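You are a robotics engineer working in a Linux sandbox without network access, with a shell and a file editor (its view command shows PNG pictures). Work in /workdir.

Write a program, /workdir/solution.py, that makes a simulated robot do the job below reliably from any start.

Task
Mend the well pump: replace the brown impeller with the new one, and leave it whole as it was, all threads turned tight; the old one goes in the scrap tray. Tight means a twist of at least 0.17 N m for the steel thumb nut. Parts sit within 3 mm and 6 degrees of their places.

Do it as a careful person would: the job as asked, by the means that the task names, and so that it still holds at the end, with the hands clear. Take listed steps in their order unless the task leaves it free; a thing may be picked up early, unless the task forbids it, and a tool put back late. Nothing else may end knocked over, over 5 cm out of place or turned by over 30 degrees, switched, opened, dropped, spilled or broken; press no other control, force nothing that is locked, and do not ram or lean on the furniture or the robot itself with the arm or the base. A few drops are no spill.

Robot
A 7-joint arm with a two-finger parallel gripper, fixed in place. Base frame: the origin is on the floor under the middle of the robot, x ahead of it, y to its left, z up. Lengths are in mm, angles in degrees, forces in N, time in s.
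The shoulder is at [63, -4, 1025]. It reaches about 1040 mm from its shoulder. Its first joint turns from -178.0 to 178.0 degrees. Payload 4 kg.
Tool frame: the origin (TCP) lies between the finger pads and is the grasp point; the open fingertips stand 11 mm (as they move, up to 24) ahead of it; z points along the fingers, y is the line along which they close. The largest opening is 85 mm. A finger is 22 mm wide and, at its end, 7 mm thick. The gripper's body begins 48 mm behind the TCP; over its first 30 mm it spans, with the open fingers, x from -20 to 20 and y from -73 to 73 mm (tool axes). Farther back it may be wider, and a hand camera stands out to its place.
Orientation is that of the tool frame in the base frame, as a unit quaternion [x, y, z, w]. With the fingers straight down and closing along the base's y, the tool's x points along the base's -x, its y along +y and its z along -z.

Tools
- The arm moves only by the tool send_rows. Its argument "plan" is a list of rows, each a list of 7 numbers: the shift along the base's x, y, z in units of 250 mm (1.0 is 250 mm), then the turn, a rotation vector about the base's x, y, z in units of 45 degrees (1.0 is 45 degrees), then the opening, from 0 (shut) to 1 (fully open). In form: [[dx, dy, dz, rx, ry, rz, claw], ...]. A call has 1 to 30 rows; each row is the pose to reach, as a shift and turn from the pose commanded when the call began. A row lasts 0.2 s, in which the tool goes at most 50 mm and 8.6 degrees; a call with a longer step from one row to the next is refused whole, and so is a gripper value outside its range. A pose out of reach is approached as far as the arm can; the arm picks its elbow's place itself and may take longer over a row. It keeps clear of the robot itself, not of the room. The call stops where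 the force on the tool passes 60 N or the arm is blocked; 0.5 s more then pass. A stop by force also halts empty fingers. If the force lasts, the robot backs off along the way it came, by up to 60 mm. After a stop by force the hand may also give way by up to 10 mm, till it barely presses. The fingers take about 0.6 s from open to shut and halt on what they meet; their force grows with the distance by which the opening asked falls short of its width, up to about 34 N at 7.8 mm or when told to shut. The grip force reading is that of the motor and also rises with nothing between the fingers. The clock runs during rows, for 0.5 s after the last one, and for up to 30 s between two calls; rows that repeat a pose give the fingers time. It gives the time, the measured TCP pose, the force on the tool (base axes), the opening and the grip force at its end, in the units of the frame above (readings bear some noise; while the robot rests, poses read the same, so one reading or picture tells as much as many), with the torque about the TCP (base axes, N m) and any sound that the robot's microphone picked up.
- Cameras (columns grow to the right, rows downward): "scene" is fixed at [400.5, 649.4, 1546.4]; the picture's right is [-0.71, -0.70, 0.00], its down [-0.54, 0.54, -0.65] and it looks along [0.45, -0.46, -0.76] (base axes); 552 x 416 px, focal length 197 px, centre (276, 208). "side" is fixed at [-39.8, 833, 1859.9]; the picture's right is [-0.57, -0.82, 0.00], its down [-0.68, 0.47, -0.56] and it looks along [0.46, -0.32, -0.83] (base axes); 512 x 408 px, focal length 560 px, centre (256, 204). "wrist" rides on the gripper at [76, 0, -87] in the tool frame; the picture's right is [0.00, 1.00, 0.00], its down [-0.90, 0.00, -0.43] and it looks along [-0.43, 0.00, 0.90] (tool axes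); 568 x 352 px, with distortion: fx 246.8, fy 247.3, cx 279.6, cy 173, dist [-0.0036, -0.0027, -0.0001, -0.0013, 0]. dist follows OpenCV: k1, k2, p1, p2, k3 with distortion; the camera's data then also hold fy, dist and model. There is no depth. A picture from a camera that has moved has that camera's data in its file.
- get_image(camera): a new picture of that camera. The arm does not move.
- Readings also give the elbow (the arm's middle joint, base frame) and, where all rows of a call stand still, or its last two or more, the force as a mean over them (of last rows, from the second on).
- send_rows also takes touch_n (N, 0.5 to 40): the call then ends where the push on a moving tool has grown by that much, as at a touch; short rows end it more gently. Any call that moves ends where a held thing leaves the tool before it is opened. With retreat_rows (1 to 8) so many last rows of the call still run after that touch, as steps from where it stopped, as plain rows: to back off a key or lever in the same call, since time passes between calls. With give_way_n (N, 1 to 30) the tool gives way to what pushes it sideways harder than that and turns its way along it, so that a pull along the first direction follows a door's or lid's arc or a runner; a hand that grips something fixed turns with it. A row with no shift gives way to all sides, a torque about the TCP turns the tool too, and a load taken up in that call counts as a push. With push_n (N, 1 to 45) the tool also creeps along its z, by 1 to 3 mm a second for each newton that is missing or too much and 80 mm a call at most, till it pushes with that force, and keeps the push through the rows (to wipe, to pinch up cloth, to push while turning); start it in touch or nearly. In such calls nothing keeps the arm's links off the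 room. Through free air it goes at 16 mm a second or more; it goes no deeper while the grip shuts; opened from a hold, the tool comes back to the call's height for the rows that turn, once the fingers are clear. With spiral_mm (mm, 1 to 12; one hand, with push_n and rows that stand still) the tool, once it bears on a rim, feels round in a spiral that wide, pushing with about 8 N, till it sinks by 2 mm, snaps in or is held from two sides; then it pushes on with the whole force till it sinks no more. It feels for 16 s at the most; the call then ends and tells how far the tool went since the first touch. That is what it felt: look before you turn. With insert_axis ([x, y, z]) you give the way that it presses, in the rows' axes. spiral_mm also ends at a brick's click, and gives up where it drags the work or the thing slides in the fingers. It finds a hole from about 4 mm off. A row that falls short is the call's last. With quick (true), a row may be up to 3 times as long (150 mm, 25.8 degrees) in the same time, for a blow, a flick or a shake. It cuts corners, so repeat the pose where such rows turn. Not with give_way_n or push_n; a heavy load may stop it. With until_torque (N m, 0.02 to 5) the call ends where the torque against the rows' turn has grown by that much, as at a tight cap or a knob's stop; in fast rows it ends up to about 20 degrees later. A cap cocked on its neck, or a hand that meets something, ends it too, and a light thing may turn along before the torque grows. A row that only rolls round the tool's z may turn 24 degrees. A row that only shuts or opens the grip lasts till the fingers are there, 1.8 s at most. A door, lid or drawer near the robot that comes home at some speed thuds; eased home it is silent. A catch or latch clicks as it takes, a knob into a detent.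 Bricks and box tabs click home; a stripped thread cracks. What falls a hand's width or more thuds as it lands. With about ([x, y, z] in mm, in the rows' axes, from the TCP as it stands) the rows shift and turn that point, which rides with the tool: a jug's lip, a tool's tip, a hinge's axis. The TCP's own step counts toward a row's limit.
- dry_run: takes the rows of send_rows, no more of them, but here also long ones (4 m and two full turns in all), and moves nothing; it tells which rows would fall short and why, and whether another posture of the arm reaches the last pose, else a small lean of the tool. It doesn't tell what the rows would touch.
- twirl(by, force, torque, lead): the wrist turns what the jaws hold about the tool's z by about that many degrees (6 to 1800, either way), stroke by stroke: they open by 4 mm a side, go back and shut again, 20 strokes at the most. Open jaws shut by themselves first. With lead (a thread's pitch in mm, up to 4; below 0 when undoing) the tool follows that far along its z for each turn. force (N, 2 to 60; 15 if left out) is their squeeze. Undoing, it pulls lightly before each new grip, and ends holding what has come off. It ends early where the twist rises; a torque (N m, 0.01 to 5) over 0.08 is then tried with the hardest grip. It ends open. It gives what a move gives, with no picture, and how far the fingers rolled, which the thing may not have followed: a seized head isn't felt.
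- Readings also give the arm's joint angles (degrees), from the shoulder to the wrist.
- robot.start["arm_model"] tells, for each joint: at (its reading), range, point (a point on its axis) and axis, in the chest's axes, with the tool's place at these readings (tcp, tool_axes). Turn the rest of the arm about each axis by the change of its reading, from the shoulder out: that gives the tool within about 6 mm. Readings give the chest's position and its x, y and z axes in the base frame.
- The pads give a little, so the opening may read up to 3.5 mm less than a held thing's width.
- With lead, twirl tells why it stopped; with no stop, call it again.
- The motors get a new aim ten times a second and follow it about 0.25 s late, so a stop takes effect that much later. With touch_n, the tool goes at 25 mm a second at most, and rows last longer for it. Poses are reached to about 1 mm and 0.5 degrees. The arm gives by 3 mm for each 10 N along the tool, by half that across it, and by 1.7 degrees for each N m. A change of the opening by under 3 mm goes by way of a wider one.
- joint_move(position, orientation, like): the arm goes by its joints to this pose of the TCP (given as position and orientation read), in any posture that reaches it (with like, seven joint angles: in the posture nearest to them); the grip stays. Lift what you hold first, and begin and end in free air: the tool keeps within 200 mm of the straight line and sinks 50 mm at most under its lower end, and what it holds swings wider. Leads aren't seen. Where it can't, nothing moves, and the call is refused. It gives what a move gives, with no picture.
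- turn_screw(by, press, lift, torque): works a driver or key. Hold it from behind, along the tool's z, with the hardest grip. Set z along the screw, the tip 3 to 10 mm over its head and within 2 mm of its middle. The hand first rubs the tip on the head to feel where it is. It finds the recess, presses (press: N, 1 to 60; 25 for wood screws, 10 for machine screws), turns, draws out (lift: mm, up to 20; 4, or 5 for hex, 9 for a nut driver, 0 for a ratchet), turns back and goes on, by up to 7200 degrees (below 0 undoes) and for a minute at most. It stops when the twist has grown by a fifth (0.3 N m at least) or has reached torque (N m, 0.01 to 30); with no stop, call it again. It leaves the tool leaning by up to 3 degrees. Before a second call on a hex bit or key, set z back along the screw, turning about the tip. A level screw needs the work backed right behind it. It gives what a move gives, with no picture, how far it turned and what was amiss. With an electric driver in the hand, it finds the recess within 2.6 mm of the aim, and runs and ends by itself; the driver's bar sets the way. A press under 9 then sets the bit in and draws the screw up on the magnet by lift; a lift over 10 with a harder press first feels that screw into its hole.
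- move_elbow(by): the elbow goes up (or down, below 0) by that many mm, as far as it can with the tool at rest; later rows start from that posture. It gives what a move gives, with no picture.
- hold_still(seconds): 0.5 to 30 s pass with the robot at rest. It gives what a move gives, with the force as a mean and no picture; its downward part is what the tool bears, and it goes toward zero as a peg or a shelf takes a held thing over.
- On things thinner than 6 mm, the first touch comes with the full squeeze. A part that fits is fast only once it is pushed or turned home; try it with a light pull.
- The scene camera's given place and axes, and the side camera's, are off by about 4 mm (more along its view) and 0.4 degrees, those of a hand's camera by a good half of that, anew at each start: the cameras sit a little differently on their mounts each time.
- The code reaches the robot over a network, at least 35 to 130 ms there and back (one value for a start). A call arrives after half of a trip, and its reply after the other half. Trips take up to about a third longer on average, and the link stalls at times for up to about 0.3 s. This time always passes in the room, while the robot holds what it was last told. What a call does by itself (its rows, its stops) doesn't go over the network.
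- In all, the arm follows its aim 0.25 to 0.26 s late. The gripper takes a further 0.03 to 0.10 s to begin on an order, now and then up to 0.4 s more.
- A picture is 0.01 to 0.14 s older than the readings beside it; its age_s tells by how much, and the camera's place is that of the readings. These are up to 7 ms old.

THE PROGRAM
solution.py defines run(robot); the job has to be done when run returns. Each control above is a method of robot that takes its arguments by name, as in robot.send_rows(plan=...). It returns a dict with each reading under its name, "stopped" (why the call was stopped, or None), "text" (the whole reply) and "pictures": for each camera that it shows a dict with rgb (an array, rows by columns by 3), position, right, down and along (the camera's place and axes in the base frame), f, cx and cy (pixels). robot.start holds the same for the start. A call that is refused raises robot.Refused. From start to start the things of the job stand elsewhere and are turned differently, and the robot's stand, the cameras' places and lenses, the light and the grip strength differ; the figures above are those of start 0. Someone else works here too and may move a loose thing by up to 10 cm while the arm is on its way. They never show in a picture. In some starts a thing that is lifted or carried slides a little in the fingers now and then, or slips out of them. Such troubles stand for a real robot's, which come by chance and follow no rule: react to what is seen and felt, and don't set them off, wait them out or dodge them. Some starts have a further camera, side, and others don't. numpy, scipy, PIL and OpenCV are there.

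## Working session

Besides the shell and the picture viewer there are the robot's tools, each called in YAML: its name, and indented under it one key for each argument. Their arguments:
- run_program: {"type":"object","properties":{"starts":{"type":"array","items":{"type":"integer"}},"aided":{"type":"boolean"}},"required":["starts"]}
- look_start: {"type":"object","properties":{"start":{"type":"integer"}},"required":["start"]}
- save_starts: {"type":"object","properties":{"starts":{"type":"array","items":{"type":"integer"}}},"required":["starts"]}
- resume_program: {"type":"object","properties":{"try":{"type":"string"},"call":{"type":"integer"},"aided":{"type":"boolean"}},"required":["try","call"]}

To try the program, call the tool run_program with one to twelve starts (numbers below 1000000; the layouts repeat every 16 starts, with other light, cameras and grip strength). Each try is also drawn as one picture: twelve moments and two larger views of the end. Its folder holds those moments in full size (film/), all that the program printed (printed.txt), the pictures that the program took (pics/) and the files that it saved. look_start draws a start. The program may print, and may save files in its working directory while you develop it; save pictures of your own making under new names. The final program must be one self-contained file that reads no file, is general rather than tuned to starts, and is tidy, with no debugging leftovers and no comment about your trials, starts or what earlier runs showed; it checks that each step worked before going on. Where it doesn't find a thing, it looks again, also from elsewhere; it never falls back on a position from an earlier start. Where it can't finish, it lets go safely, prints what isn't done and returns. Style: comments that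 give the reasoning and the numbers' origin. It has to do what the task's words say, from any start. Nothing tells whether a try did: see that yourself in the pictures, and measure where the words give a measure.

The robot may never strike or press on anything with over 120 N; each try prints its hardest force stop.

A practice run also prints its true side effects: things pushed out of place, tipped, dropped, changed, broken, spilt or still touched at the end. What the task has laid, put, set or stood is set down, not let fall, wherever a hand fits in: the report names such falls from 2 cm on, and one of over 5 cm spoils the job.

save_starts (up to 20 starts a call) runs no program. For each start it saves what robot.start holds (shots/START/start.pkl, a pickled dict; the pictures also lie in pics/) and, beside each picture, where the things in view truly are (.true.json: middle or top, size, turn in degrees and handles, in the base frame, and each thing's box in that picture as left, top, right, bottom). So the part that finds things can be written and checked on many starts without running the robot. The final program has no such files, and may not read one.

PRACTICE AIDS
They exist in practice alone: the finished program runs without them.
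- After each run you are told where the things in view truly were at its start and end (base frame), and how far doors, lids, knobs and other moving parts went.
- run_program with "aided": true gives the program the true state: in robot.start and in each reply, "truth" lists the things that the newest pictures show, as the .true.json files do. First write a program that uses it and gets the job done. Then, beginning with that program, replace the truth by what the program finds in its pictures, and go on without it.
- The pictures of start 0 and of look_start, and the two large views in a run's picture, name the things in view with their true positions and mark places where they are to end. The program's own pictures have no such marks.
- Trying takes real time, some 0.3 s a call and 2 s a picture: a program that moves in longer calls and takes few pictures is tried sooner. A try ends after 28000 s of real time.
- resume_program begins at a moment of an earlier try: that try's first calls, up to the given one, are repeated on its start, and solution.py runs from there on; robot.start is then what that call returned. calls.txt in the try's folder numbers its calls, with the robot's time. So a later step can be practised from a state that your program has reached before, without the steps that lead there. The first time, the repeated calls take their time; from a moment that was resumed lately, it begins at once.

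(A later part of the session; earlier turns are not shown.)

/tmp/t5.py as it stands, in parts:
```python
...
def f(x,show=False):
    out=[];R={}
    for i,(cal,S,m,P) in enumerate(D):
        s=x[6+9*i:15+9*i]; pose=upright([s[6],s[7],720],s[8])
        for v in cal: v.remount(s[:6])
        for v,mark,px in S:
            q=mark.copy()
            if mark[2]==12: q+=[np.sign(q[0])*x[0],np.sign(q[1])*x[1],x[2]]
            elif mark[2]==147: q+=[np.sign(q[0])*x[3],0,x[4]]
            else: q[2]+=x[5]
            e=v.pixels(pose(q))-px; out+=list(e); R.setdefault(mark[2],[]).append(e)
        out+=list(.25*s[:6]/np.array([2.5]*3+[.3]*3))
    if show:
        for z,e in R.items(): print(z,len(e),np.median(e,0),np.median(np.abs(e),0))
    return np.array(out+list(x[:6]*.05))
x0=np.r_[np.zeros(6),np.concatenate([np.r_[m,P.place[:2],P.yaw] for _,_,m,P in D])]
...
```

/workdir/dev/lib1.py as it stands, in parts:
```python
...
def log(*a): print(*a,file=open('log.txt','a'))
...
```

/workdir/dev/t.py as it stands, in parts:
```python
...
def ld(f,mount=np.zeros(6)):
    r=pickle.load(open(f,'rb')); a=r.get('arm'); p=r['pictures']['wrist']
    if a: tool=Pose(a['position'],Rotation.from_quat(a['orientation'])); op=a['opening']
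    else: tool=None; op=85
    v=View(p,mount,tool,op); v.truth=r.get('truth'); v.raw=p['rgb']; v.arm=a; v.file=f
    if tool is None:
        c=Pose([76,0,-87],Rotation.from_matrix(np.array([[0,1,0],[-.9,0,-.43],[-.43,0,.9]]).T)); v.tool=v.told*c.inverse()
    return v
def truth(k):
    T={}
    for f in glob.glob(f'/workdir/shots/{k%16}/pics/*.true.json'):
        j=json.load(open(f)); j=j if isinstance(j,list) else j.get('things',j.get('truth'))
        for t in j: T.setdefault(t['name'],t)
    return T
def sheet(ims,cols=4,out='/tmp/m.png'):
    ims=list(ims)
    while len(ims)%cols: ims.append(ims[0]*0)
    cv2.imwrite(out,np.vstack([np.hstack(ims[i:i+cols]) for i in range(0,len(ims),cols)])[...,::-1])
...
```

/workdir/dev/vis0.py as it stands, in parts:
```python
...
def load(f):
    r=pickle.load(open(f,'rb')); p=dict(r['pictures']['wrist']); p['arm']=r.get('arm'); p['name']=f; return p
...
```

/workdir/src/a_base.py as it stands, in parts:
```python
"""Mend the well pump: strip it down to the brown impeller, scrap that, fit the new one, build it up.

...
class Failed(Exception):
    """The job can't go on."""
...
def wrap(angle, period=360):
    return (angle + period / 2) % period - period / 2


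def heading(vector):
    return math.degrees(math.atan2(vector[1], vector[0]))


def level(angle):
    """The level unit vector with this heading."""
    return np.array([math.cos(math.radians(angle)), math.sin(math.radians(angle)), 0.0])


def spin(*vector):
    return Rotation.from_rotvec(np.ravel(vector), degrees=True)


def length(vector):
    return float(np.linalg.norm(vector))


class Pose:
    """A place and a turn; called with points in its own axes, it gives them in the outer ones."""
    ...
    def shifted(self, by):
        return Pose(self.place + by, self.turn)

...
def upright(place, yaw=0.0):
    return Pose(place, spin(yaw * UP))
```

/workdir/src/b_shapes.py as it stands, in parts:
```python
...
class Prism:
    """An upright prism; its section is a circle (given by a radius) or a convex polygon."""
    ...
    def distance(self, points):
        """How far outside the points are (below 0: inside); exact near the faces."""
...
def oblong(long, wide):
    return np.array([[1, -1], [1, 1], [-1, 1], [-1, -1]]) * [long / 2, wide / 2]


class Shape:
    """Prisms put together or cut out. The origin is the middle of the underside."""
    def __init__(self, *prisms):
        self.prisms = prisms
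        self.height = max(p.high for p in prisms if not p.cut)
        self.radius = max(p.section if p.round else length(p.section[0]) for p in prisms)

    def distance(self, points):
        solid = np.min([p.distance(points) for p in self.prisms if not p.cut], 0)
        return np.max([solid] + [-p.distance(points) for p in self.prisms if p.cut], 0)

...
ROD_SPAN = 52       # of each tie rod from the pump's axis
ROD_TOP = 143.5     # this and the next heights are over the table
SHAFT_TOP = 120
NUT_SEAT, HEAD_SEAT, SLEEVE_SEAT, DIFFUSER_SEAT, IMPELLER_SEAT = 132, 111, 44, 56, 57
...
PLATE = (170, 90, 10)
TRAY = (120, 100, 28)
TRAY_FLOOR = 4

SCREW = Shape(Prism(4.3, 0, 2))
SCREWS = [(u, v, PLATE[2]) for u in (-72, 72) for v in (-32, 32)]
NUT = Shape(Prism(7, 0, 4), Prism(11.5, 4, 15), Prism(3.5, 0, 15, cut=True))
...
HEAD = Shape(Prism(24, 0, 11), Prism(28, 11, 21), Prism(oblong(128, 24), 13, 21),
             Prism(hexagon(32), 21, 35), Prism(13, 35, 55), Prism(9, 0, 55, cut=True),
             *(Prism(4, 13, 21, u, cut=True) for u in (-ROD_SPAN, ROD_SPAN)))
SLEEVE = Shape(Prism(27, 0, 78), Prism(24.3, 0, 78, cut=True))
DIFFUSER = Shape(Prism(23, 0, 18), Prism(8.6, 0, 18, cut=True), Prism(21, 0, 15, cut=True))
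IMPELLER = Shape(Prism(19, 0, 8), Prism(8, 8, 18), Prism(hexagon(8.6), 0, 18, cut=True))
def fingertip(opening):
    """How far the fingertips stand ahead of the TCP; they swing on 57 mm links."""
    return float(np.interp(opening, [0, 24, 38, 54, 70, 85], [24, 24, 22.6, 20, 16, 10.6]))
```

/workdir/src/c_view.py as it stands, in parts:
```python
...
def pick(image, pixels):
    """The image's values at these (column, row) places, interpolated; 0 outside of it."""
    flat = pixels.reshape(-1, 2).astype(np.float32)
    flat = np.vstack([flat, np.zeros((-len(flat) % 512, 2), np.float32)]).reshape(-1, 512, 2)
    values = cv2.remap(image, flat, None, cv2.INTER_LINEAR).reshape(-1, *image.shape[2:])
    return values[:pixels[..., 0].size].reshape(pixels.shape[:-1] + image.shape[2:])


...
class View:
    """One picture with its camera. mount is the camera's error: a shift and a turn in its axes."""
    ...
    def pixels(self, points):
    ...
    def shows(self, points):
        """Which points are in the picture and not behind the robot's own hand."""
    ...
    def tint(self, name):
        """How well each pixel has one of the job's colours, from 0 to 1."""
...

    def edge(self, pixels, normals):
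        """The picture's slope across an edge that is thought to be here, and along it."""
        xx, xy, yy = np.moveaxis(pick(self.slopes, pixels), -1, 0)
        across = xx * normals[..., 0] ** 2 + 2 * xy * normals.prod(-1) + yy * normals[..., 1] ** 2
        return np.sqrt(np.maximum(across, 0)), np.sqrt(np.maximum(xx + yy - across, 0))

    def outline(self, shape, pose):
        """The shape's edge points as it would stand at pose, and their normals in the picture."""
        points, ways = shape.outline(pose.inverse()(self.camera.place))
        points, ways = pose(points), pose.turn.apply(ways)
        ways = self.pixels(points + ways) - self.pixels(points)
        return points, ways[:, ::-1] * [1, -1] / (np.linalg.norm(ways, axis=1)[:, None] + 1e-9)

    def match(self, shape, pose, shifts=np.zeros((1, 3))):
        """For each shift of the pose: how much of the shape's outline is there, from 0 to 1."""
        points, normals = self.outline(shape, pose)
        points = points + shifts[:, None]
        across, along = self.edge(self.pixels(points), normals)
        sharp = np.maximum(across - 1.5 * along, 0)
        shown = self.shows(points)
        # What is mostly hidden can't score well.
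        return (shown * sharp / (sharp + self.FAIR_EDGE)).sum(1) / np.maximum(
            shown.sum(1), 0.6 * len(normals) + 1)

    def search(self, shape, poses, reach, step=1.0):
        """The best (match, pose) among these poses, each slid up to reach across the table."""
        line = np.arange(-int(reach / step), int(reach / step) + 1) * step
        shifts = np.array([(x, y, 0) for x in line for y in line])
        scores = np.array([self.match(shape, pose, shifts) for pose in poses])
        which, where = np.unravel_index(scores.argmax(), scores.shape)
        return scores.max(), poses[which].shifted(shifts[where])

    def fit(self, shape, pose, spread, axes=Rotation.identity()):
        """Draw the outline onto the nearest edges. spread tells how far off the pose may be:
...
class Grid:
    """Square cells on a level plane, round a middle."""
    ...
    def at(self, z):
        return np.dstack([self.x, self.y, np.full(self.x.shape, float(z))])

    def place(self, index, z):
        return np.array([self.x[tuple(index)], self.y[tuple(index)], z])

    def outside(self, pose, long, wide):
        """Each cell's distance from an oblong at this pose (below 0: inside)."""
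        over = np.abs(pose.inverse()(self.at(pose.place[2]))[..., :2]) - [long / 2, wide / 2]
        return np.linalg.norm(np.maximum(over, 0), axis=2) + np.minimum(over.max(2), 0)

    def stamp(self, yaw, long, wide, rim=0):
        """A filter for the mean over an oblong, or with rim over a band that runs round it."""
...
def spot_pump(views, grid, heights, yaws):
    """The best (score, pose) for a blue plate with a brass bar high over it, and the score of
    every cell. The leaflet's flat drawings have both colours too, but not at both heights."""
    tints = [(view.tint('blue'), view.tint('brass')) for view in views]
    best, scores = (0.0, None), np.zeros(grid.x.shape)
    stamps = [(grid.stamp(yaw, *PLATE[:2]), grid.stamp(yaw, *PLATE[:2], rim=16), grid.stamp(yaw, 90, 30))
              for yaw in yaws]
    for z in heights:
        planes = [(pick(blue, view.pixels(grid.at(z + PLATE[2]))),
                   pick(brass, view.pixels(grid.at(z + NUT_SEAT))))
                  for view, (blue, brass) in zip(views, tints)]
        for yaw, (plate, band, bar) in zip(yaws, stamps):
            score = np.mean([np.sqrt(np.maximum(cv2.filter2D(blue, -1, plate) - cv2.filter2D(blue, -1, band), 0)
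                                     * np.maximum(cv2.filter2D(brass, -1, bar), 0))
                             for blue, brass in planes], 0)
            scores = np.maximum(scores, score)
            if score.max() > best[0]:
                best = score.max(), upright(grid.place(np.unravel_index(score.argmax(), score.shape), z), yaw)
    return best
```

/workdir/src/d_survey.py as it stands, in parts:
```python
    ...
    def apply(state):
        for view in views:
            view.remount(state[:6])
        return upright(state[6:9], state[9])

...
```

```bash
cd /workdir && python - <<'EOF'
import json,glob,numpy as np
d=[]
for k in range(16):
    for f in glob.glob(f'shots/{k}/pics/*.true.json'):
        T=json.load(open(f))['things']; n=[t['centre'] for t in T if 'nut' in t['name']]
        if len(n)==2: d.append(np.hypot(*(np.subtract(*n)[:2]))/2); break
print(np.round(d,1),np.mean(d))
EOF
sed -i 's/return np.array(out+list(x\[:6\]\*.05))/return np.array(out+list(x[:6]*.05)+[x[3]*3]*30)/; s/^    print(k,len.*$//' /tmp/t5.py; python /tmp/t5.py
```

```text
[52.3 52.  51.6 51.6 52.  52.  52.  51.6 52.  52.  52.  52.  52.  52.
 52.  52.3] 51.9543842117581
[ 0.16  0.04  0.13 -0.   -0.98  0.  ]
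12.0 94 [ 0.01 -0.02] [0.1  0.12]
147.0 94 [-0.03  0.02] [0.16 0.15]
166.0 47 [ 0.03 -0.01] [0.12 0.14]
[[  -1.57   -0.46   -1.36   -0.36   -0.08   -0.01  547.85  463.04  -44.57]
 [   0.38    1.09   -1.55   -0.11    0.12    0.03  512.72  498.74  -45.11]
 [  -1.75    1.29   -2.01   -0.24   -0.06   -0.01  406.54  392.62  -44.83]
 [   0.59   -2.48    1.85   -0.04    0.15    0.04  371.41  427.68  -45.12]
 [  -1.86   -2.79    2.46   -0.05    0.13    0.06  442.13  427.32  -44.88]
 [   0.63   -1.07    0.58   -0.26   -0.06   -0.08  462.99 -406.51 -134.75]
 [  -0.47   -0.59   -3.5    -0.26   -0.14   -0.05  477.79  462.92  -44.99]
 [   0.41   -2.3     1.66   -0.08    0.26    0.09  476.97  534.09  -45.  ]
 [  -0.94   -1.89    4.65   -0.21   -0.16   -0.13  615.15  -60.07  -89.89]
 [   3.11    0.08   -2.79   -0.27    0.04    0.04  509.71  464.98   -0.04]
 [  -1.15   -0.92   -2.95   -0.2    -0.03   -0.01  441.97  428.09  -45.12]
 [   0.26   -2.31   -2.12   -0.1    -0.18   -0.05  548.45  180.34  -44.7 ]]
```

```bash
cd /workdir && python - <<'EOF'
import pickle
for k in (0,7):
    s=pickle.load(open(f'shots/{k}/start.pkl','rb')); print(s['arm_model'] if k==0 else s['arm_model']['joints'][1] if 'joints' in s['arm_model'] else '', s['chest position'])
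EOF
python - <<'EOF'
s=open('/workdir/src/c_view.py').read()
s=s.replace("""        points, normals = self.outline(shape, pose)
        points = points + shifts[:, None]
        across, along = self.edge(self.pixels(points), normals)
        sharp = np.maximum(across - 1.5 * along, 0)
        shown = self.shows(points)
        # What is mostly hidden can't score well.
        return (shown * sharp / (sharp + self.FAIR_EDGE)).sum(1) / np.maximum(
            shown.sum(1), 0.6 * len(normals) + 1)
""","""        points, normals = self.outline(shape, pose)
        shown = self.shows(points)
        if shown.sum() < 8:
            return np.zeros(len(shifts))
        across, along = self.edge(self.pixels(points[shown] + shifts[:, None]), normals[shown])
        sharp = np.maximum(across - 1.5 * along, 0)
        # What is mostly hidden can't score well.
        return (sharp / (sharp + self.FAIR_EDGE)).sum(1) / max(shown.sum(), 0.6 * len(shown))
""")
s=s.replace("""    def edge(self, pixels, normals):""","""    def bare(self, seeds):
        \"\"\"The pixels of bare table: the smooth patches of one hue that hold many of the seeds.\"\"\"
        logs = cv2.GaussianBlur(np.log(self.rgb + 25), (0, 0), 1.2)
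        slope = np.hypot(*(np.abs(cv2.Scharr(logs, -1, *order)).mean(2) / 32 for order in ((1, 0), (0, 1))))
        hue = cv2.GaussianBlur(logs[..., ::2] - logs[..., 1:2], (0, 0), 2)
        smooth = slope < 0.014  # soft shadows stay under this
        columns, rows = self.pixels(seeds[self.shows(seeds)]).astype(int).T
        rows, columns = rows[smooth[rows, columns]], columns[smooth[rows, columns]]
        if len(rows) < 20:
            return np.zeros(smooth.shape, np.float32)
        smooth &= np.linalg.norm(hue - np.median(hue[rows, columns], 0), axis=2) < 0.045
        patches, count = ndimage.label(ndimage.binary_opening(smooth, iterations=2))
        votes = np.bincount(patches[rows, columns], minlength=count + 1)
        votes[0] = 0
        return (votes > 0.2 * votes.max())[patches].astype(np.float32)

    def edge(self, pixels, normals):""")
s=s.replace('''    """The best (score, pose) for a blue plate with a brass bar high over it, and the score of
    every cell. The leaflet's flat drawings have both colours too, but not at both heights."""''','''    """The best (score, pose) for a blue plate with a brass bar high over it. The leaflet's
    drawings have both colours too, but not at both heights."""''')
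s=s.replace("best, scores = (0.0, None), np.zeros(grid.x.shape)","best = 0.0, None").replace("            scores = np.maximum(scores, score)\n","")
open('/workdir/src/c_view.py','w').write(s)
EOF
cat > /tmp/t6.py <<'EOF'
exec(open('/workdir/dev/t.py').read())
C=pickle.load(open('/tmp/cal006.pkl','rb')); ims=[]
for k in [0,1,2,3,4,7,8,11,12,13,14,15]:
    m,p,yaw=C[k]; P=upright(p,yaw); g=Grid(p,400,4)
    gap=g.outside(P,170,90); seeds=g.at(p[2])[(gap>15)&(gap<70)]
    vs=[ld(f,m) for f in sorted(glob.glob(f'runs/006_start{k}/*.pkl'))]
    t=time.time()
    n=sum(pick(v.bare(seeds),v.pixels(g.at(p[2])))>.5 for v in vs)
    im=np.dstack([(n>0)*90+n*27]*3).astype(np.uint8); im[np.abs(gap)<3]=(0,0,255); im[np.abs(np.hypot(g.x-60,g.y)-660)<2]=(0,255,0)
    ims.append(cv2.resize(im[::-1,::-1],None,fx=2,fy=2,interpolation=0))
print(time.time()-t)
sheet(ims,4)
EOF
python /tmp/t6.py
```

```text
{'at': [38.45, 13.54, -2.19, 75.51, 0.51, 90.95, 139.41], 'range': [[-175.0, 175.0], [-126.0, 126.0], [-175.0, 175.0], [2.0, 145.0], [-175.0, 175.0], [-117.0, 117.0], [-175.0, 175.0]], 'point': [[60.0, 0.0, -128.4], [63.3, -4.2, 0.0], [105.9, 21.4, 204.5], [140.3, 56.9, 409.1], [294.4, 197.3, 412.7], [374.8, 266.3, 414.5], [374.7, 266.4, 247.0]], 'axis': [[0.0, 0.0, 1.0], [-0.6218, 0.7831, 0.0], [-0.1833, -0.1455, -0.9722], [-0.6505, 0.7594, 0.009], [-0.7595, -0.6503, -0.0167], [-0.6504, 0.7596, 0.0], [-0.0001, -0.0001, 1.0]], 'slides': [False, False, False, False, False, False, False], 'tcp': [374.7, 266.5, 105.0], 'tool_axes': [[-1.0, 0.0003, -0.0001], [0.0003, 1.0, 0.0001], [0.0001, 0.0001, -1.0]]} [0.1, -0.1, 1024.9]
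 [0.0, -0.0, 1024.8]Traceback (most recent call last):
  File "/tmp/t6.py", line 6, in <module>
    vs=[ld(f,m) for f in sorted(glob.glob(f'runs/006_start{k}/*.pkl'))]
        ~~^^^^^
  File "<string>", line 6, in ld
KeyError: 'wrist'
```

View /tmp/m.png

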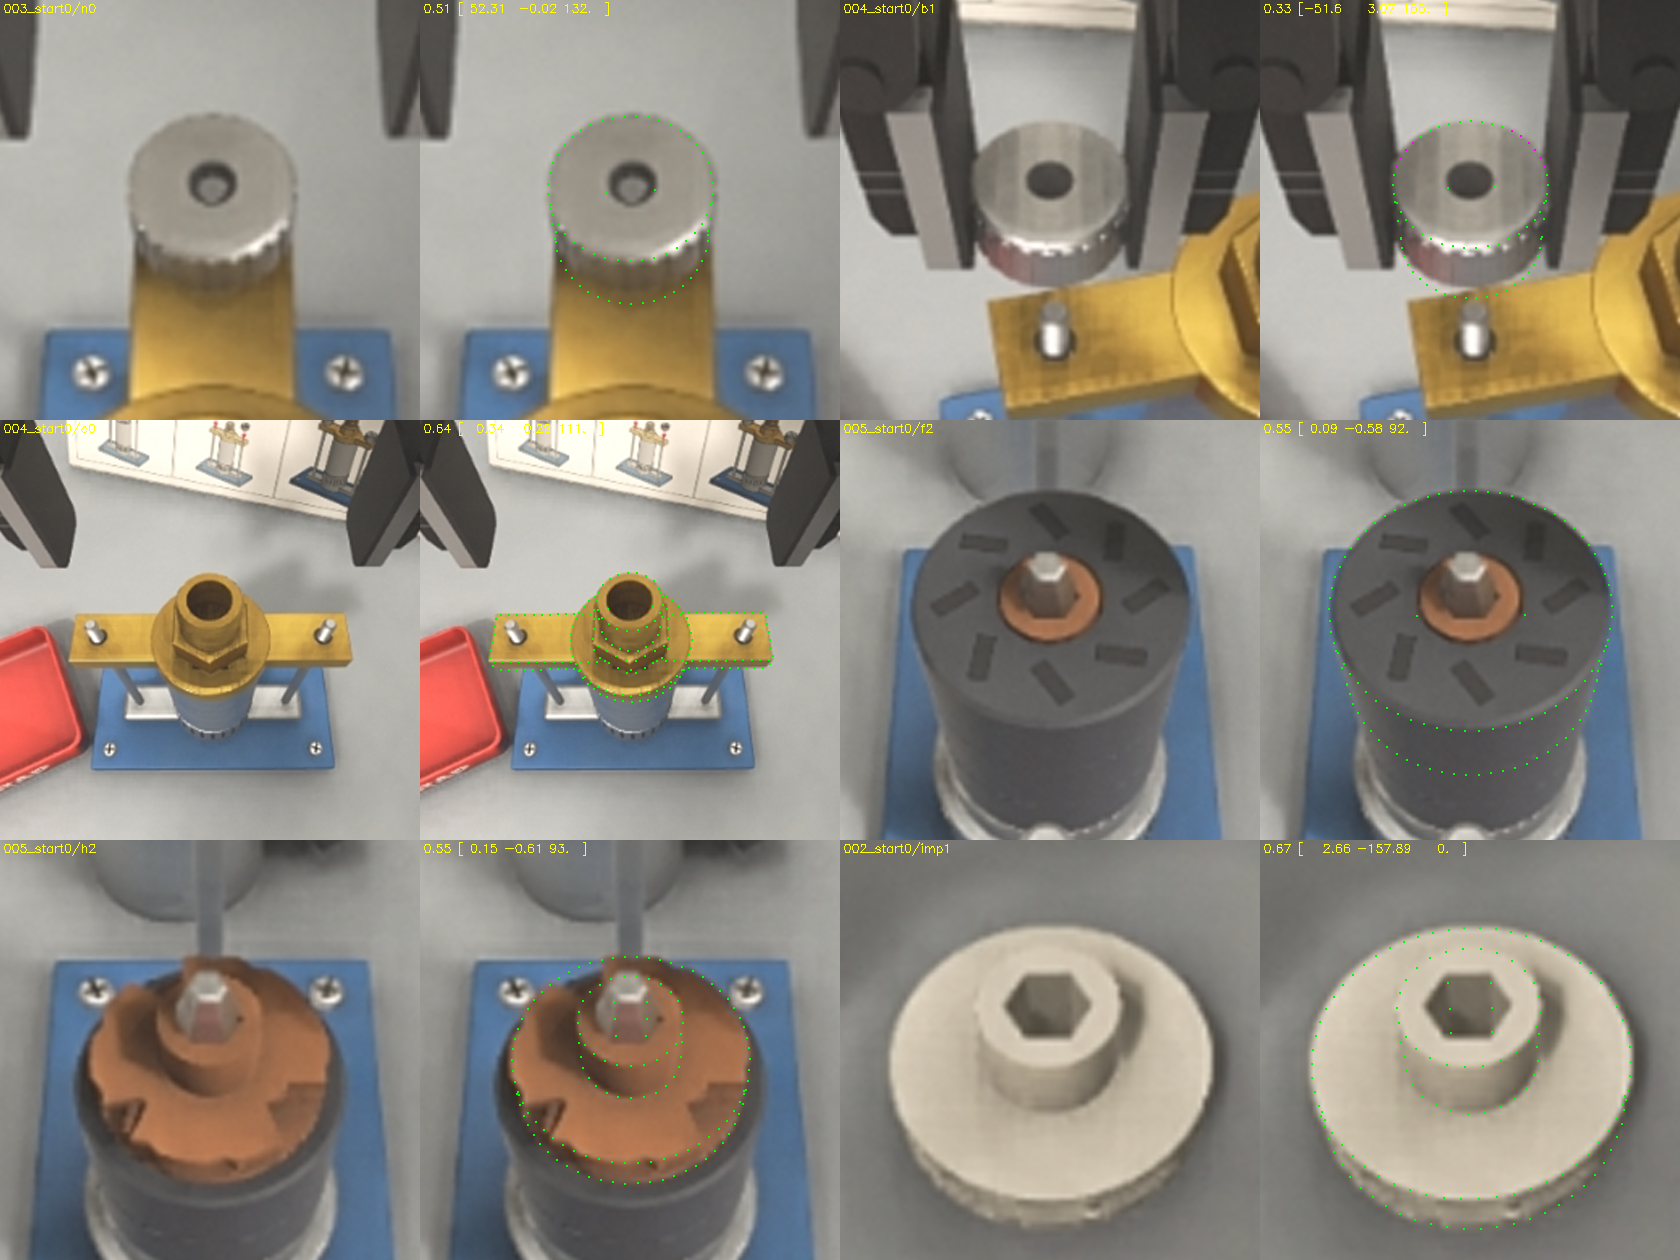

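```bash
cd /workdir && sed -i "s#glob.glob(f'runs/006_start{k}/\*.pkl')#glob.glob(f'runs/006_start{k}/*over.pkl')+glob.glob(f'runs/006_start{k}/*cal.pkl')#" /tmp/t6.py && python /tmp/t6.py
```

```text
0.3202512264251709
```

View /tmp/m.png

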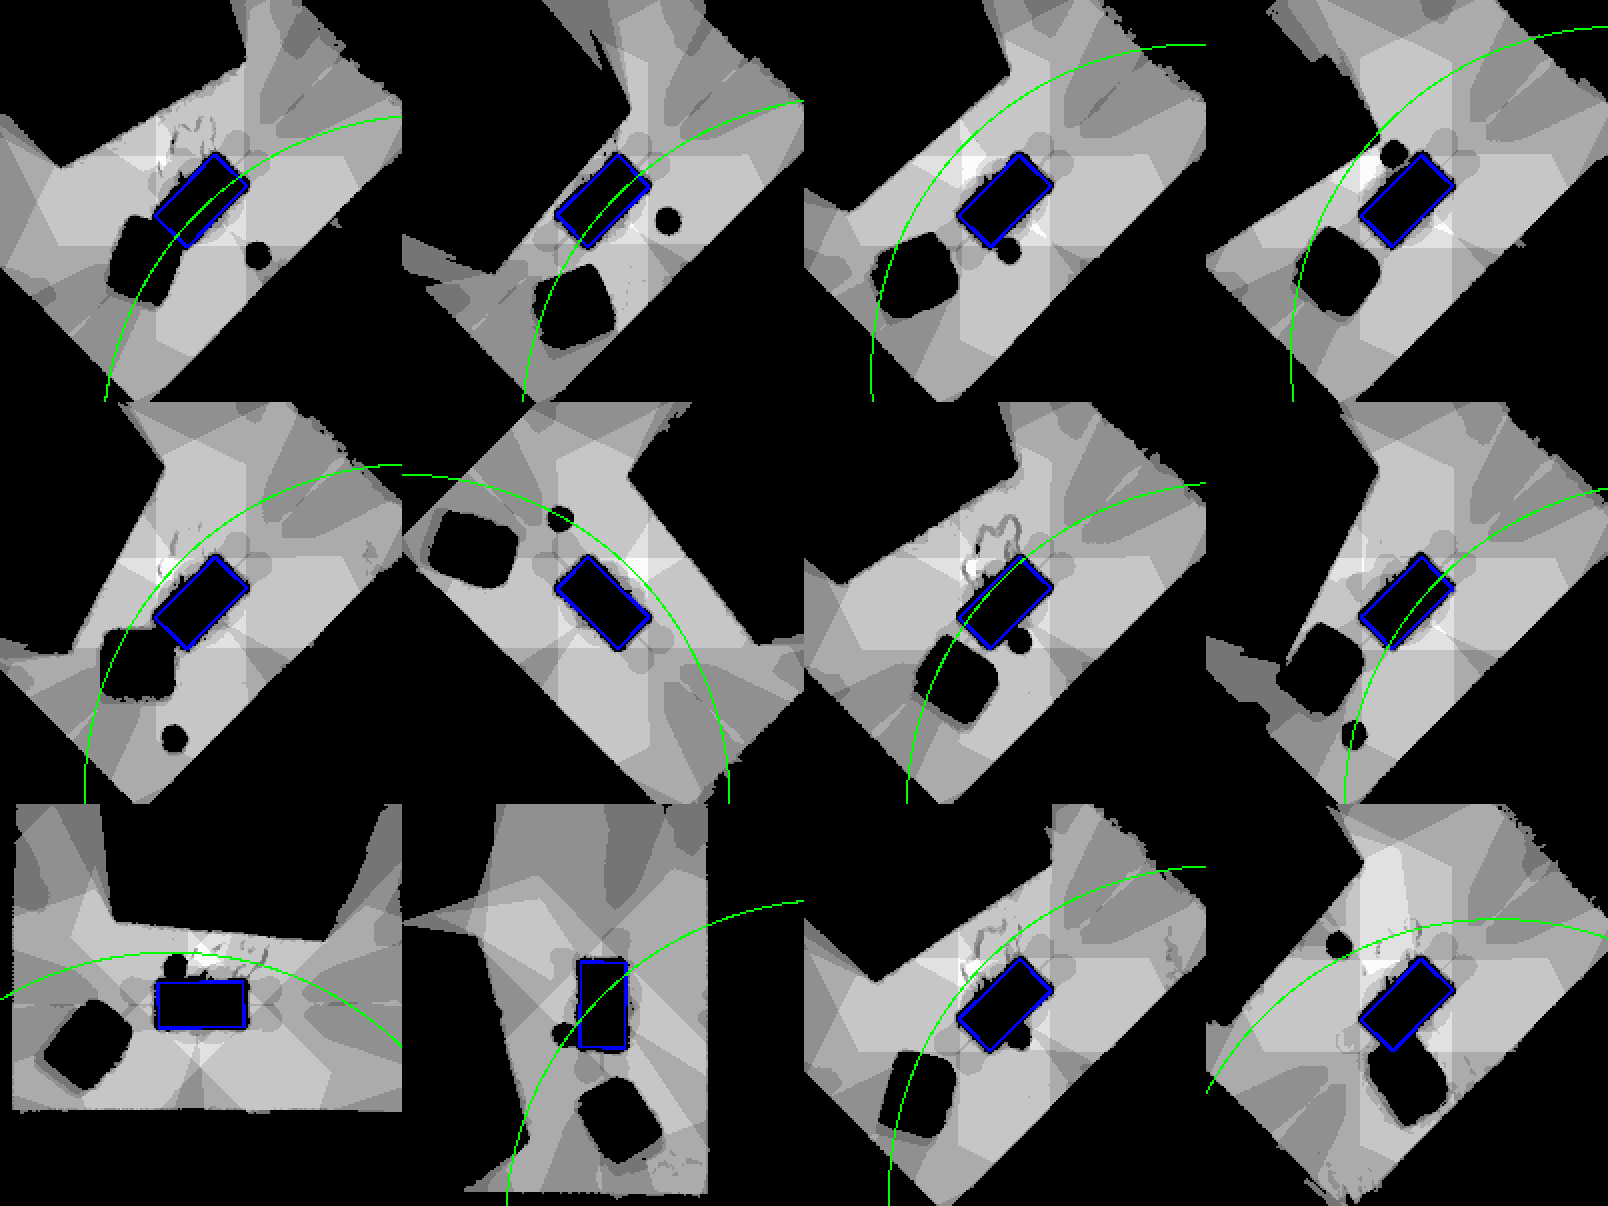

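```bash
cd /workdir && python - <<'EOF'
s=open('src/b_shapes.py').read()
s=s.replace("""        self.radius = max(p.section if p.round else length(p.section[0]) for p in prisms)
""","""        self.radius = max(p.section if p.round else length(p.section[0]) for p in prisms)
        line = np.arange(-self.radius, self.radius + 1, 2.5)
        points = np.stack(np.meshgrid(line, line, np.arange(self.height, 0, -3)), -1).reshape(-1, 3)
        self.cloud = points[np.abs(self.distance(points)) < 1.5]  # points all over its skin
""")
s=s.replace("TRAY = (120, 100, 28)\nTRAY_FLOOR = 4\n","TRAY_SIZE, TRAY_FLOOR = (120, 100), 4\n")
s=s.replace("SCREW = Shape(Prism(4.3, 0, 2))","""TRAY = Shape(Prism(oblong(*TRAY_SIZE), 0, 28), Prism(oblong(108, 88), TRAY_FLOOR, 28, cut=True))
BASE = Shape(Prism(oblong(*PLATE[:2]), 0, PLATE[2]), Prism(30, 0, DIFFUSER_SEAT), Prism(4.6, 0, SHAFT_TOP),
             Prism(oblong(128, 24), 0, 20), *(Prism(3, 0, ROD_TOP, u) for u in (-ROD_SPAN, ROD_SPAN)))
SCREW = Shape(Prism(4.3, 0, 2.4))""")
open('src/b_shapes.py','w').write(s)
s=open('src/c_view.py').read()
s=s.replace('''    def search(self, shape, poses, reach, step=1.0):
        """The best (match, pose) among these poses, each slid up to reach across the table."""
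        line = np.arange(-int(reach / step), int(reach / step) + 1) * step
        shifts = np.array([(x, y, 0) for x in line for y in line])
''','''    def search(self, shape, poses, reach, step=1.0, plane=np.eye(3)[:2]):
        """The best (match, pose) among these poses, each slid up to reach within a plane."""
        line = np.arange(-int(reach / step), int(reach / step) + 1) * step
        shifts = np.array([(a, b) for a in line for b in line]) @ plane
''')
s=s.replace('''        return np.array([self.x[tuple(index)], self.y[tuple(index)], z])
''','''        return np.array([self.x.flat[index], self.y.flat[index], z])

    def cells(self, points):
        """The rows and columns of the cells under these points."""
        index = np.rint((points[..., :2] - self.corner) / self.cell).astype(int)
        return tuple(np.moveaxis(np.clip(index, 0, len(self.x) - 1), -1, 0))

    def away(self, mask):
        """Each cell's distance from the nearest one in the mask."""
        return ndimage.distance_transform_edt(~mask) * self.cell if mask.any() else np.full(mask.shape, 1e3)

    def off(self, place):
        return np.hypot(self.x - place[0], self.y - place[1])
''')
s=s.replace("grid.place(np.unravel_index(score.argmax(), score.shape), z)","grid.place(score.argmax(), z)")
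open('src/c_view.py','w').write(s)
EOF
cat > src/e_hand.py <<'EOF'
# ---------------------------------------------------------------- the arm

def hand_down(place, yaw):
    """The tool with its fingers straight down; yaw is the way that its camera looks."""
    return Pose(place, spin(yaw * UP) * Rotation.from_quat([0, 1, 0, 0]))


def facing(tool):
    """The yaw of a tool, also of one that leans."""
    return heading(tool.turn.apply([0, 1, 0])) - 90


class Hand:
    """Moves the tool. Rows count from the pose last commanded, so that one is kept in aim."""

    TWIST = 150  # the last joint ends at 175 degrees
    REACH = 725  # from the shoulder to the wrist; the arm is straight at 737
    WRIST = 310  # behind the TCP

    def __init__(self, robot):
        self.robot, self.now = robot, robot.start
        first, second = np.array(self.now['arm_model']['point'][:2])
        self.shoulder = np.array(self.now['chest position']) + [*first[:2], second[2]]
        self.aim, self.asked = self.pose, 85.0
        self.mount = np.zeros(6)
        self.load = None  # the part that is in the fingers

    @property
    def pose(self):
        return Pose(self.now['position'], Rotation.from_quat(self.now['orientation']))

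    @property
    def opening(self):
        return self.now['opening']

    def bearing(self, place):
        return heading(place - self.shoulder)

    def twist(self, tool):
        """About where the last joint stands for this pose; 0 with the camera on the far side."""
        return wrap(facing(tool) - self.bearing(tool.place) + 180)

    def twisted(self, place, twist):
        return hand_down(place, self.bearing(place) + 180 + twist)

    def reaches(self, tool):
        return (abs(self.twist(tool)) <= self.TWIST + 5
                and length(tool([0, 0, -self.WRIST]) - self.shoulder) <= self.REACH)

    def within_reach(self, place):
        """The place, drawn in toward the robot as far as a hand that points down needs."""
        out = place - self.shoulder
        most = math.sqrt(max((self.REACH - 5) ** 2 - (out[2] + self.WRIST) ** 2, 1))
        return place - out * [1, 1, 0] * max(0, 1 - most / length(out[:2]))

    def send(self, steps, opening=None, **options):
        """Run rows of (shift, rotation vector). Tells whether they ran to their end."""
        self.asked = self.asked if opening is None else min(opening, 85)
        self.now = self.robot.send_rows(
            plan=[[*map(float, np.r_[shift / 250, turn / 45, self.asked / 85])] for shift, turn in steps],
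            **options)
        shift, turn = steps[-1]
        self.aim = Pose(self.aim.place + shift, spin(turn) * self.aim.turn)
        short = self.now['stopped'] or 'out of reach' in self.now['text']
        if short or 'push_n' in options:
            self.aim = self.pose
        if self.load and self.opening < self.load.gripped - 5:
            raise Slipped
        return not short

    def move(self, goal, opening=None, step=45, rest=0, **options):
        """Straight to the goal, turning the way round that spares the last joint."""
        joint = self.now['joint angles'][6]
        turn = (self.twist(goal) - joint - wrap(self.twist(self.aim) - joint)
                + wrap(self.bearing(goal.place) - self.bearing(self.aim.place)))
        if abs(self.twist(goal)) > self.TWIST + 15:
            turn = wrap(turn)
        start = self.aim
        lean = (spin(-turn * UP) * goal.turn * start.turn.inv()).as_rotvec(degrees=True)
        count = math.ceil(max(length(goal.place - start.place) / step, (abs(turn) + length(lean)) / 8.3, 1))
        path = [Pose(start.place + (goal.place - start.place) * t, spin(turn * t * UP) * spin(lean * t) * start.turn)
                for t in np.arange(1, count + 1) / count]
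        batch = 20 if abs(turn) > 150 else 27  # a rotation vector must stay under half a turn
        while path:
            steps = [(p.place - self.aim.place, (p.turn * self.aim.turn.inv()).as_rotvec(degrees=True))
                     for p in path[:batch]]
            path = path[batch:]
            if not self.send(steps + steps[-1:] * (0 if path else rest), opening, **options):
                return False
        return True

    def fly(self, goal, opening=None, step=45):
        """Through free air, to rest at the goal."""
        for _ in range(2):
            self.move(goal, opening, step, rest=1)
            if length(self.pose.place - goal.place) < 2 or 'out of reach' in self.now['text']:
                return
            self.aim = self.pose
        if length(self.pose.place - goal.place) > 8:
            raise Failed('the arm is held up')

    def rise(self, by, step=12, **options):
        return self.move(self.aim.shifted(by * UP), step=step, **options)

    def creep(self, goal, heights):
        """Down to the goal by way of these heights over it. Friction leaves the arm up to a
        millimetre aside; that is measured on the way and taken out. Gives the last correction."""
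        aside = np.zeros(3)
        for height in heights:
            if not self.move(goal.shifted(aside + height * UP), step=5, touch_n=8):
                break
            miss = (goal.place - self.pose.place) * [1, 1, 0]
            if length(miss) > 0.3:
                aside = np.clip(aside + 0.8 * miss, -3, 3)
        return aside

    def roll(self, angle, rise=0.0, step=12, **options):
        """Turn about the tool's axis, anticlockwise from above, and rise meanwhile."""
        count = math.ceil(abs(angle) / step)
        return self.send([(-self.aim.axis * rise * t, -self.aim.axis * angle * t)
                          for t in np.arange(1, count + 1) / count], **options)

    def fingers(self, opening):
        if opening:
            self.load = None
        self.send([(np.zeros(3), np.zeros(3))], opening)

    def twist_felt(self):
        """The steady twist against a clockwise turn, as the mean of three noisy readings."""
        readings = [self.now] + [self.robot.hold_still(seconds=0.5) for _ in range(2)]
        return float(np.mean([reading['ft_torque'][2] for reading in readings]))

    def look(self):
        picture = self.robot.get_image(camera='wrist')['pictures']['wrist']
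        return View(picture, self.mount, self.pose, self.opening)


EOF
cat > src/f_bench.py <<'EOF'
# ---------------------------------------------------------------- the table and what is on it

class Part:
    """A loose thing. hold is the TCP's height over its underside when it is gripped: the tips
    then end 2 to 4 mm over whatever is under them. seat is its pose in the pump."""

    KINDS = {NUT: (28, 24), HEAD: (46.5, 32), SLEEVE: (81, 54), DIFFUSER: (26, 46), IMPELLER: (33.5, 16),
             TRAY: (0, 0)}

    def __init__(self, name, shape, seat=None, colour=None):
        self.name, self.shape, self.colour = name, shape, colour
        self.hold, self.width = self.KINDS[shape]
        self.seat = self.pose = seat
        self.gripped = self.width  # the opening that was read on it
        self.held = None           # its pose in the tool's axes
        self.yaw = None            # the tool's yaw when it last let go of it or took it from the pump

    @property
    def gape(self):
        """The opening with which the fingers go round it."""
        return self.width + 14


def hand_discs(opening):
    """The hand seen from below, as discs: x, y, radius, and the underside's height over the TCP."""
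    half = opening / 2
    discs = [(0, 0, 22, 45), (0, 0, 45, 78), (-22, 0, 34, 78), (58, 0, 24, 72), (80, 0, 24, 72), (0, 0, 58, 130)]
    for side in (-1, 1):
        discs += [(0, side * (half + 3), 11, -fingertip(opening)), (0, side * (half + 8), 15, -2),
                  (0, side * (half + 18), 20, 20), (0, side * 27, 22, 45), (0, side * 53, 22, 45)]
    return np.array(discs, float)


class Bench:
    """A map of the table round the pump: where it is bare, and how high things stand."""

    def __init__(self, pump, hand):
        self.pump, self.hand, self.z = pump, hand, pump.place[2]
        self.grid = Grid(pump.place, 480, 4)
        self.top = np.zeros(self.grid.x.shape, bool)  # the cells that are known to be table
        self.things = []
        gap = self.grid.outside(pump, *PLATE[:2])
        self.seeds = self.grid.at(self.z)[(gap > 15) & (gap < 70)]

    def bare(self, view):
        seeds = self.grid.at(self.z)[self.grid.away(~self.top) > 20][::7] if self.top.any() else self.seeds
        return view.bare(seeds)

    def survey(self, views):
        self.top |= np.any([pick(self.bare(view), view.pixels(self.grid.at(self.z))) > 0.5 for view in views], 0)

    def stands(self, skip=None):
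        """How high the known things stand over each cell."""
        heights = np.zeros(self.top.shape)
        placed = [(t.shape, t.pose) for t in self.things if t.pose is not None and t is not skip]
        for shape, pose in placed + [(BASE, self.pump)]:
            points = pose(shape.cloud)
            np.maximum.at(heights, self.grid.cells(points), points[:, 2] - self.z)
        return heights

    def claim(self):
        """There is table under the known things too."""
        self.top |= self.grid.away(ndimage.binary_fill_holes(self.stands() > 0)) < 16

    def heights(self, skip=None):
        """The same with the unknown. Between the robot and the table there is air. The rest may
        be the leaflet, which leans back and so rises by less than 2 mm in each one."""
        grid, shoulder = self.grid, self.hand.shoulder
        radius = grid.off(shoulder)
        sector = np.degrees(np.arctan2(grid.y - shoulder[1], grid.x - shoulder[0])).astype(int) % 360
        nearest = np.full(360, 1e4)
        np.minimum.at(nearest, sector[self.top], radius[self.top])
        air = (radius < nearest[sector] + 10) & (nearest[sector] < 1e4)
        return np.maximum(self.stands(skip), 2 * grid.away(self.top | air))

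    def room(self, heights, places, yaws, opening):
        """The least gap between the hand and anything, for each yaw and each place of the TCP."""
        discs = hand_discs(opening)
        gaps = np.full((len(yaws), len(places)), 1e3)
        for over in np.unique(discs[:, 3]):
            away = self.grid.away(heights > max(places[0, 2] - self.z + over - 6, 5))
            for x, y, radius, _ in discs[discs[:, 3] == over]:
                out = np.array([-x * level(yaw) + y * level(yaw + 90) for yaw in yaws])
                gaps = np.minimum(gaps, away[self.grid.cells(places + out[:, None])] - radius)
        return gaps

    def best_yaw(self, part, place, yaws):
        """Of these yaws for the hand at this place: one with room, and early in the list."""
        gaps = self.room(self.heights(part), np.array([place]), yaws, part.gape)[:, 0]
        twisted = [abs(self.hand.twist(hand_down(place, yaw))) > Hand.TWIST + 5 for yaw in yaws]
        return yaws[np.argmax(np.minimum(gaps, 15) - 0.02 * np.arange(len(yaws)) - 1e3 * np.array(twisted))]

    def parking(self, part, keep_clear):
        """A place for the TCP to set the part down, and the yaw to do it with: near the pump, on
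        bare table, with room for the hand, and not close to where the hand still has to work."""
        grid, heights = self.grid, self.heights(part)
        free = grid.away(~self.top | (heights > 0))
        radius = grid.off(self.hand.shoulder)
        yaws = facing(self.hand.aim) + np.arange(-180, 180, 15)
        tall = part.shape.height > 40
        for margin in (26, 18, 10, 5):
            fits = (free > min(part.shape.radius, 28) + margin) & (radius > 300) & (radius < 650)
            for place in keep_clear:
                fits &= grid.off(place) > (50 if tall else 15) + 2.5 * margin
            places = grid.at(self.z + part.hold)[fits]
            if not len(places):
                continue
            gaps = self.room(heights, places, yaws, part.gape)
            if part.shape is HEAD:  # its ears lie along the line on which the fingers close
                for u in (-ROD_SPAN, ROD_SPAN):
                    ears = places + u * np.array([level(yaw + 90) for yaw in yaws])[:, None]
                    gaps = np.minimum(gaps, free[grid.cells(ears)] - 24)
            out = places - self.hand.shoulder
            twist = wrap(yaws[:, None] - np.degrees(np.arctan2(out[:, 1], out[:, 0])) + 180)
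            cost = (np.linalg.norm(places - self.pump.place, axis=1)
                    + 0.25 * np.abs(twist - self.hand.twist(self.hand.aim)))
            cost[(gaps < 0.7 * margin) | (np.abs(twist) > Hand.TWIST - 10)] = np.inf
            if np.isfinite(cost.min()):
                which, where = np.unravel_index(cost.argmin(), cost.shape)
                return places[where], yaws[which]
        raise Failed(f'there is no room on the table for the {part.name}')

    def find_tray(self, views):
        """The pose of the red oblong in these views, or None."""
        grid, best = self.grid, (0.7, None)
        for view in views:
            red = pick(view.tint('red'), view.pixels(grid.at(self.z + TRAY.height - 8)))
            for yaw in range(0, 180, 10):
                score = (cv2.filter2D(red, -1, grid.stamp(yaw, *TRAY_SIZE))
                         - cv2.filter2D(red, -1, grid.stamp(yaw, *TRAY_SIZE, rim=8)))
                if score.max() > best[0]:
                    best = score.max(), upright(grid.place(score.argmax(), self.z), yaw)
        return best[1]

    def looks_like(self, part, view, pose):
        """Whether the thing at this pose has the part's colour."""
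        points = pose(part.shape.cloud)
        points = points[view.shows(points)]
        if len(points) < 20:
            return False
        pixels = view.pixels(points)
        for colour in ('brown', 'brass', 'red', 'blue'):
            if (pick(view.tint(colour), pixels).mean() > 0.4) != (colour == part.colour):
                return False
        table = view.rgb[self.bare(view) > 0]
        shade = np.median(pick(view.rgb, pixels)) / np.median(table) if len(table) else 1
        return {'white': shade > 0.85, 'black': shade < 0.7}.get(part.colour, True)

    def settle_on(self, part, view, place, reach):
        """(match, pose) of the part standing on the table within reach of this place."""
        shape = part.shape
        yaws = {HEAD: range(0, 180, 4), IMPELLER: range(0, 60, 10)}.get(shape, [0])
        base = part.pose.yaw if part.pose else 0
        place = np.array([*place[:2], self.z])
        _, pose = view.search(shape, [upright(place, base + yaw) for yaw in (yaws if shape is HEAD else [0])],
                              reach, 1.5)
        _, pose = view.search(shape, [upright(pose.place, base + yaw) for yaw in yaws]
                              if shape is IMPELLER else [pose], 1.5, 0.75)
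        pose = view.fit(shape, pose, [1.5, 1.5, 0, 0, 0, 5 * (len(yaws) > 1)])
        return view.match(shape, pose)[0], pose

    def find(self, part, view, around=None, reach=1e3):
        """The best (match, pose) for the part among the lumps on the table in this view."""
        grid, size = self.grid, min(part.shape.radius, 28)
        bare = pick(self.bare(view), view.pixels(grid.at(self.z + part.shape.height / 2)))
        lump = ((1 - cv2.filter2D(bare, -1, grid.stamp(0, 1.4 * size, 1.4 * size)))
                * cv2.filter2D(bare, -1, grid.stamp(0, 2 * size + 8, 2 * size + 8, rim=8)))
        lump *= (grid.away(self.top) < 40) & (self.stands(part) == 0) & view.shows(grid.at(self.z))
        if around is not None:
            lump *= grid.off(around) < reach
        best = 0.0, None
        for _ in range(6):
            if lump.max() < 0.25:
                break
            place = grid.place(lump.argmax(), self.z)
            lump[grid.off(place) < size + 8] = 0
            score, pose = self.settle_on(part, view, place, 9 + part.shape.height / 6)
            if score > best[0] and self.looks_like(part, view, pose):
                best = score, pose
        return best


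EOF
cat > /tmp/t7.py <<'EOF'
exec(open('/workdir/dev/t.py').read())
C=pickle.load(open('/tmp/cal006.pkl','rb')); ims=[]
class Rb: pass
for k in [0,1,2,3,4,7,8,11,12,13,14,15]:
    rb=Rb(); rb.start=pickle.load(open(f'shots/{k}/start.pkl','rb')); H=Hand(rb); T=truth(k)
    m,p,yaw=C[k]; P=upright(p,yaw); B=Bench(P,H)
    vs=[ld(f,m) for f in sorted(glob.glob(f'runs/006_start{k}/*over.pkl')+glob.glob(f'runs/006_start{k}/*cal.pkl'))]
    t=time.time(); B.survey(vs)
    tray=Part('tray',TRAY); tray.pose=B.find_tray(vs); new=Part('new',IMPELLER,colour='white'); B.things=[tray]
    fs=[B.find(new,v) for v in vs]
    ti=[t for v in vs for t in v.truth if t['name']=='impeller'][0]
    print(k,'tray',tray.pose.place[:2]-T['scrap tray']['top'][:2],round(wrap(tray.pose.yaw-T['scrap tray']['yaw'],180)),'imp',[(round(float(s),2),round(length(p.place[:2]-ti['centre'][:2]),1),round(wrap(p.yaw-ti['yaw'],60))) for s,p in fs if p],round(time.time()-t,1))
    new.pose=max(fs,key=lambda x:x[0])[1]; B.things.append(new); B.claim()
    parts=[Part('n',NUT,P*Pose([u,0,132])) for u in (-52,52)]+[Part('h',HEAD,P*Pose([0,0,111])),Part('s',SLEEVE,P*Pose([0,0,44]))]
    for i in (2,1,0): parts+=[Part('d',DIFFUSER,P*Pose([0,0,56+18*i])),Part('i',IMPELLER,P*Pose([0,0,57+18*i]))]
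    B.things+=parts; t=time.time()
    for q in parts[:-1]:
        H.aim=H.twisted(P.place,150 if q.shape is NUT else 0)
        pl,y=B.parking(q,[new.pose.place,tray.pose.place]); q.pose=upright([*pl[:2],B.z],y+90)
    parts[-1].pose=None
    hs=B.heights(new); pl=new.pose.place+33.5*UP; ys=H.bearing(pl)+180+np.arange(-150,151,10)
    print('   ',round(time.time()-t,1),'gap at new',B.room(hs,np.array([pl]),ys,30).max().round())
    hs=B.heights(); im=np.dstack([B.top*70+np.clip(hs*2+40*(hs>0),0,180),B.top*70+np.clip(hs,0,180),B.top*70]).astype(np.uint8)[20:-20,20:-20]
    ims.append(cv2.resize(im[::-1,::-1],None,fx=1.5,fy=1.5,interpolation=0))
sheet(ims,4)
EOF
python /tmp/t7.py
```

```text
0 tray [0.91 2.  ] 0 imp [(0.44, 237.9, -25), (0.45, 238.2, 15), (0.46, 195.3, -5), (0.63, 1.2, 5), (0.63, 0.8, 5), (0.34, 219.8, 15)] 6.1
    0.7 gap at new 47.0
1 tray [-4.42  0.74] -2 imp [(0.64, 0.4, -15), (0.14, 361.7, 25), (0.47, 144.2, 25), (0.7, 0.5, -4), (0.65, 0.9, -5), (0.72, 0.8, -5)] 7.3
    0.7 gap at new 48.0
2 tray [-1.62  1.74] -4 imp [(0.2, 353.7, 11), (0.63, 1.1, -29), (0.66, 0.3, 1), (0.61, 0.5, 1), (0.64, 0.3, 11), (0.46, 104.2, 21)] 6.5
    1.2 gap at new 12.0
3 tray [0.44 0.66] 5 imp [(0.68, 1.3, -29), (0.41, 105.0, -9), (0.7, 0.5, 1), (0.45, 112.7, 21), (0.7, 0.7, 1), (0.62, 0.7, 1)] 6.9
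    1.1 gap at new 20.0
4 tray [1.12 1.36] -1 imp [(0.2, 533.7, -12), (0.64, 1.0, -22), (0.66, 0.9, -2), (0.49, 330.5, -12), (0.38, 11.9, -12), (0.32, 400.0, -22)] 6.4
    1.0 gap at new 49.0
7 tray [-1.15  2.6 ] 0 imp [(0.61, 1.0, 17), (0.29, 216.8, -23), (0.62, 1.0, 7), (0.46, 133.0, -23), (0.64, 0.7, -3), (0.63, 1.0, 17)] 6.6
    0.8 gap at new 48.0
8 tray [-1.18 -0.15] 4 imp [(0.2, 360.9, 15), (0.66, 0.4, -15), (0.66, 0.9, -5), (0.44, 0.8, 5), (0.62, 0.6, 5), (0.47, 111.2, 5)] 6.6
    0.7 gap at new 9.0
11 tray [-0.28  5.06] 3 imp [(0.38, 343.2, -23), (0.56, 2.6, -3), (0.61, 2.1, -3), (0.45, 343.5, 17), (0.47, 209.9, -13), (0.43, 235.2, -3)] 6.4
    0.7 gap at new 50.0
12 tray [2.01 4.  ] -2 imp [(0.51, 1.1, -8), (0.38, 94.6, 12), (0.64, 0.3, 2), (0.46, 100.0, 12), (0.64, 0.4, -8), (0.49, 0.4, -8)] 7.4
    1.0 gap at new 14.0
13 tray [0.53 1.69] -3 imp [(0.41, 152.5, -5), (0.62, 1.8, 15), (0.57, 0.4, -5), (0.64, 0.8, -5), (0.51, 102.7, 25)] 6.2
    0.6 gap at new 13.0
14 tray [0.91 2.98] -5 imp [(0.27, 359.1, 18), (0.69, 1.3, 8), (0.7, 0.7, -2), (0.45, 104.4, 8), (0.57, 0.8, -12), (0.47, 105.9, 8)] 7.0
    1.0 gap at new 2.0
15 tray [-2.47  1.38] 5 imp [(0.38, 144.5, 18), (0.63, 1.3, 18), (0.65, 0.8, -22), (0.46, 222.3, 8), (0.34, 248.3, 8), (0.62, 0.8, 8)] 6.5
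    1.3 gap at new 53.0
```

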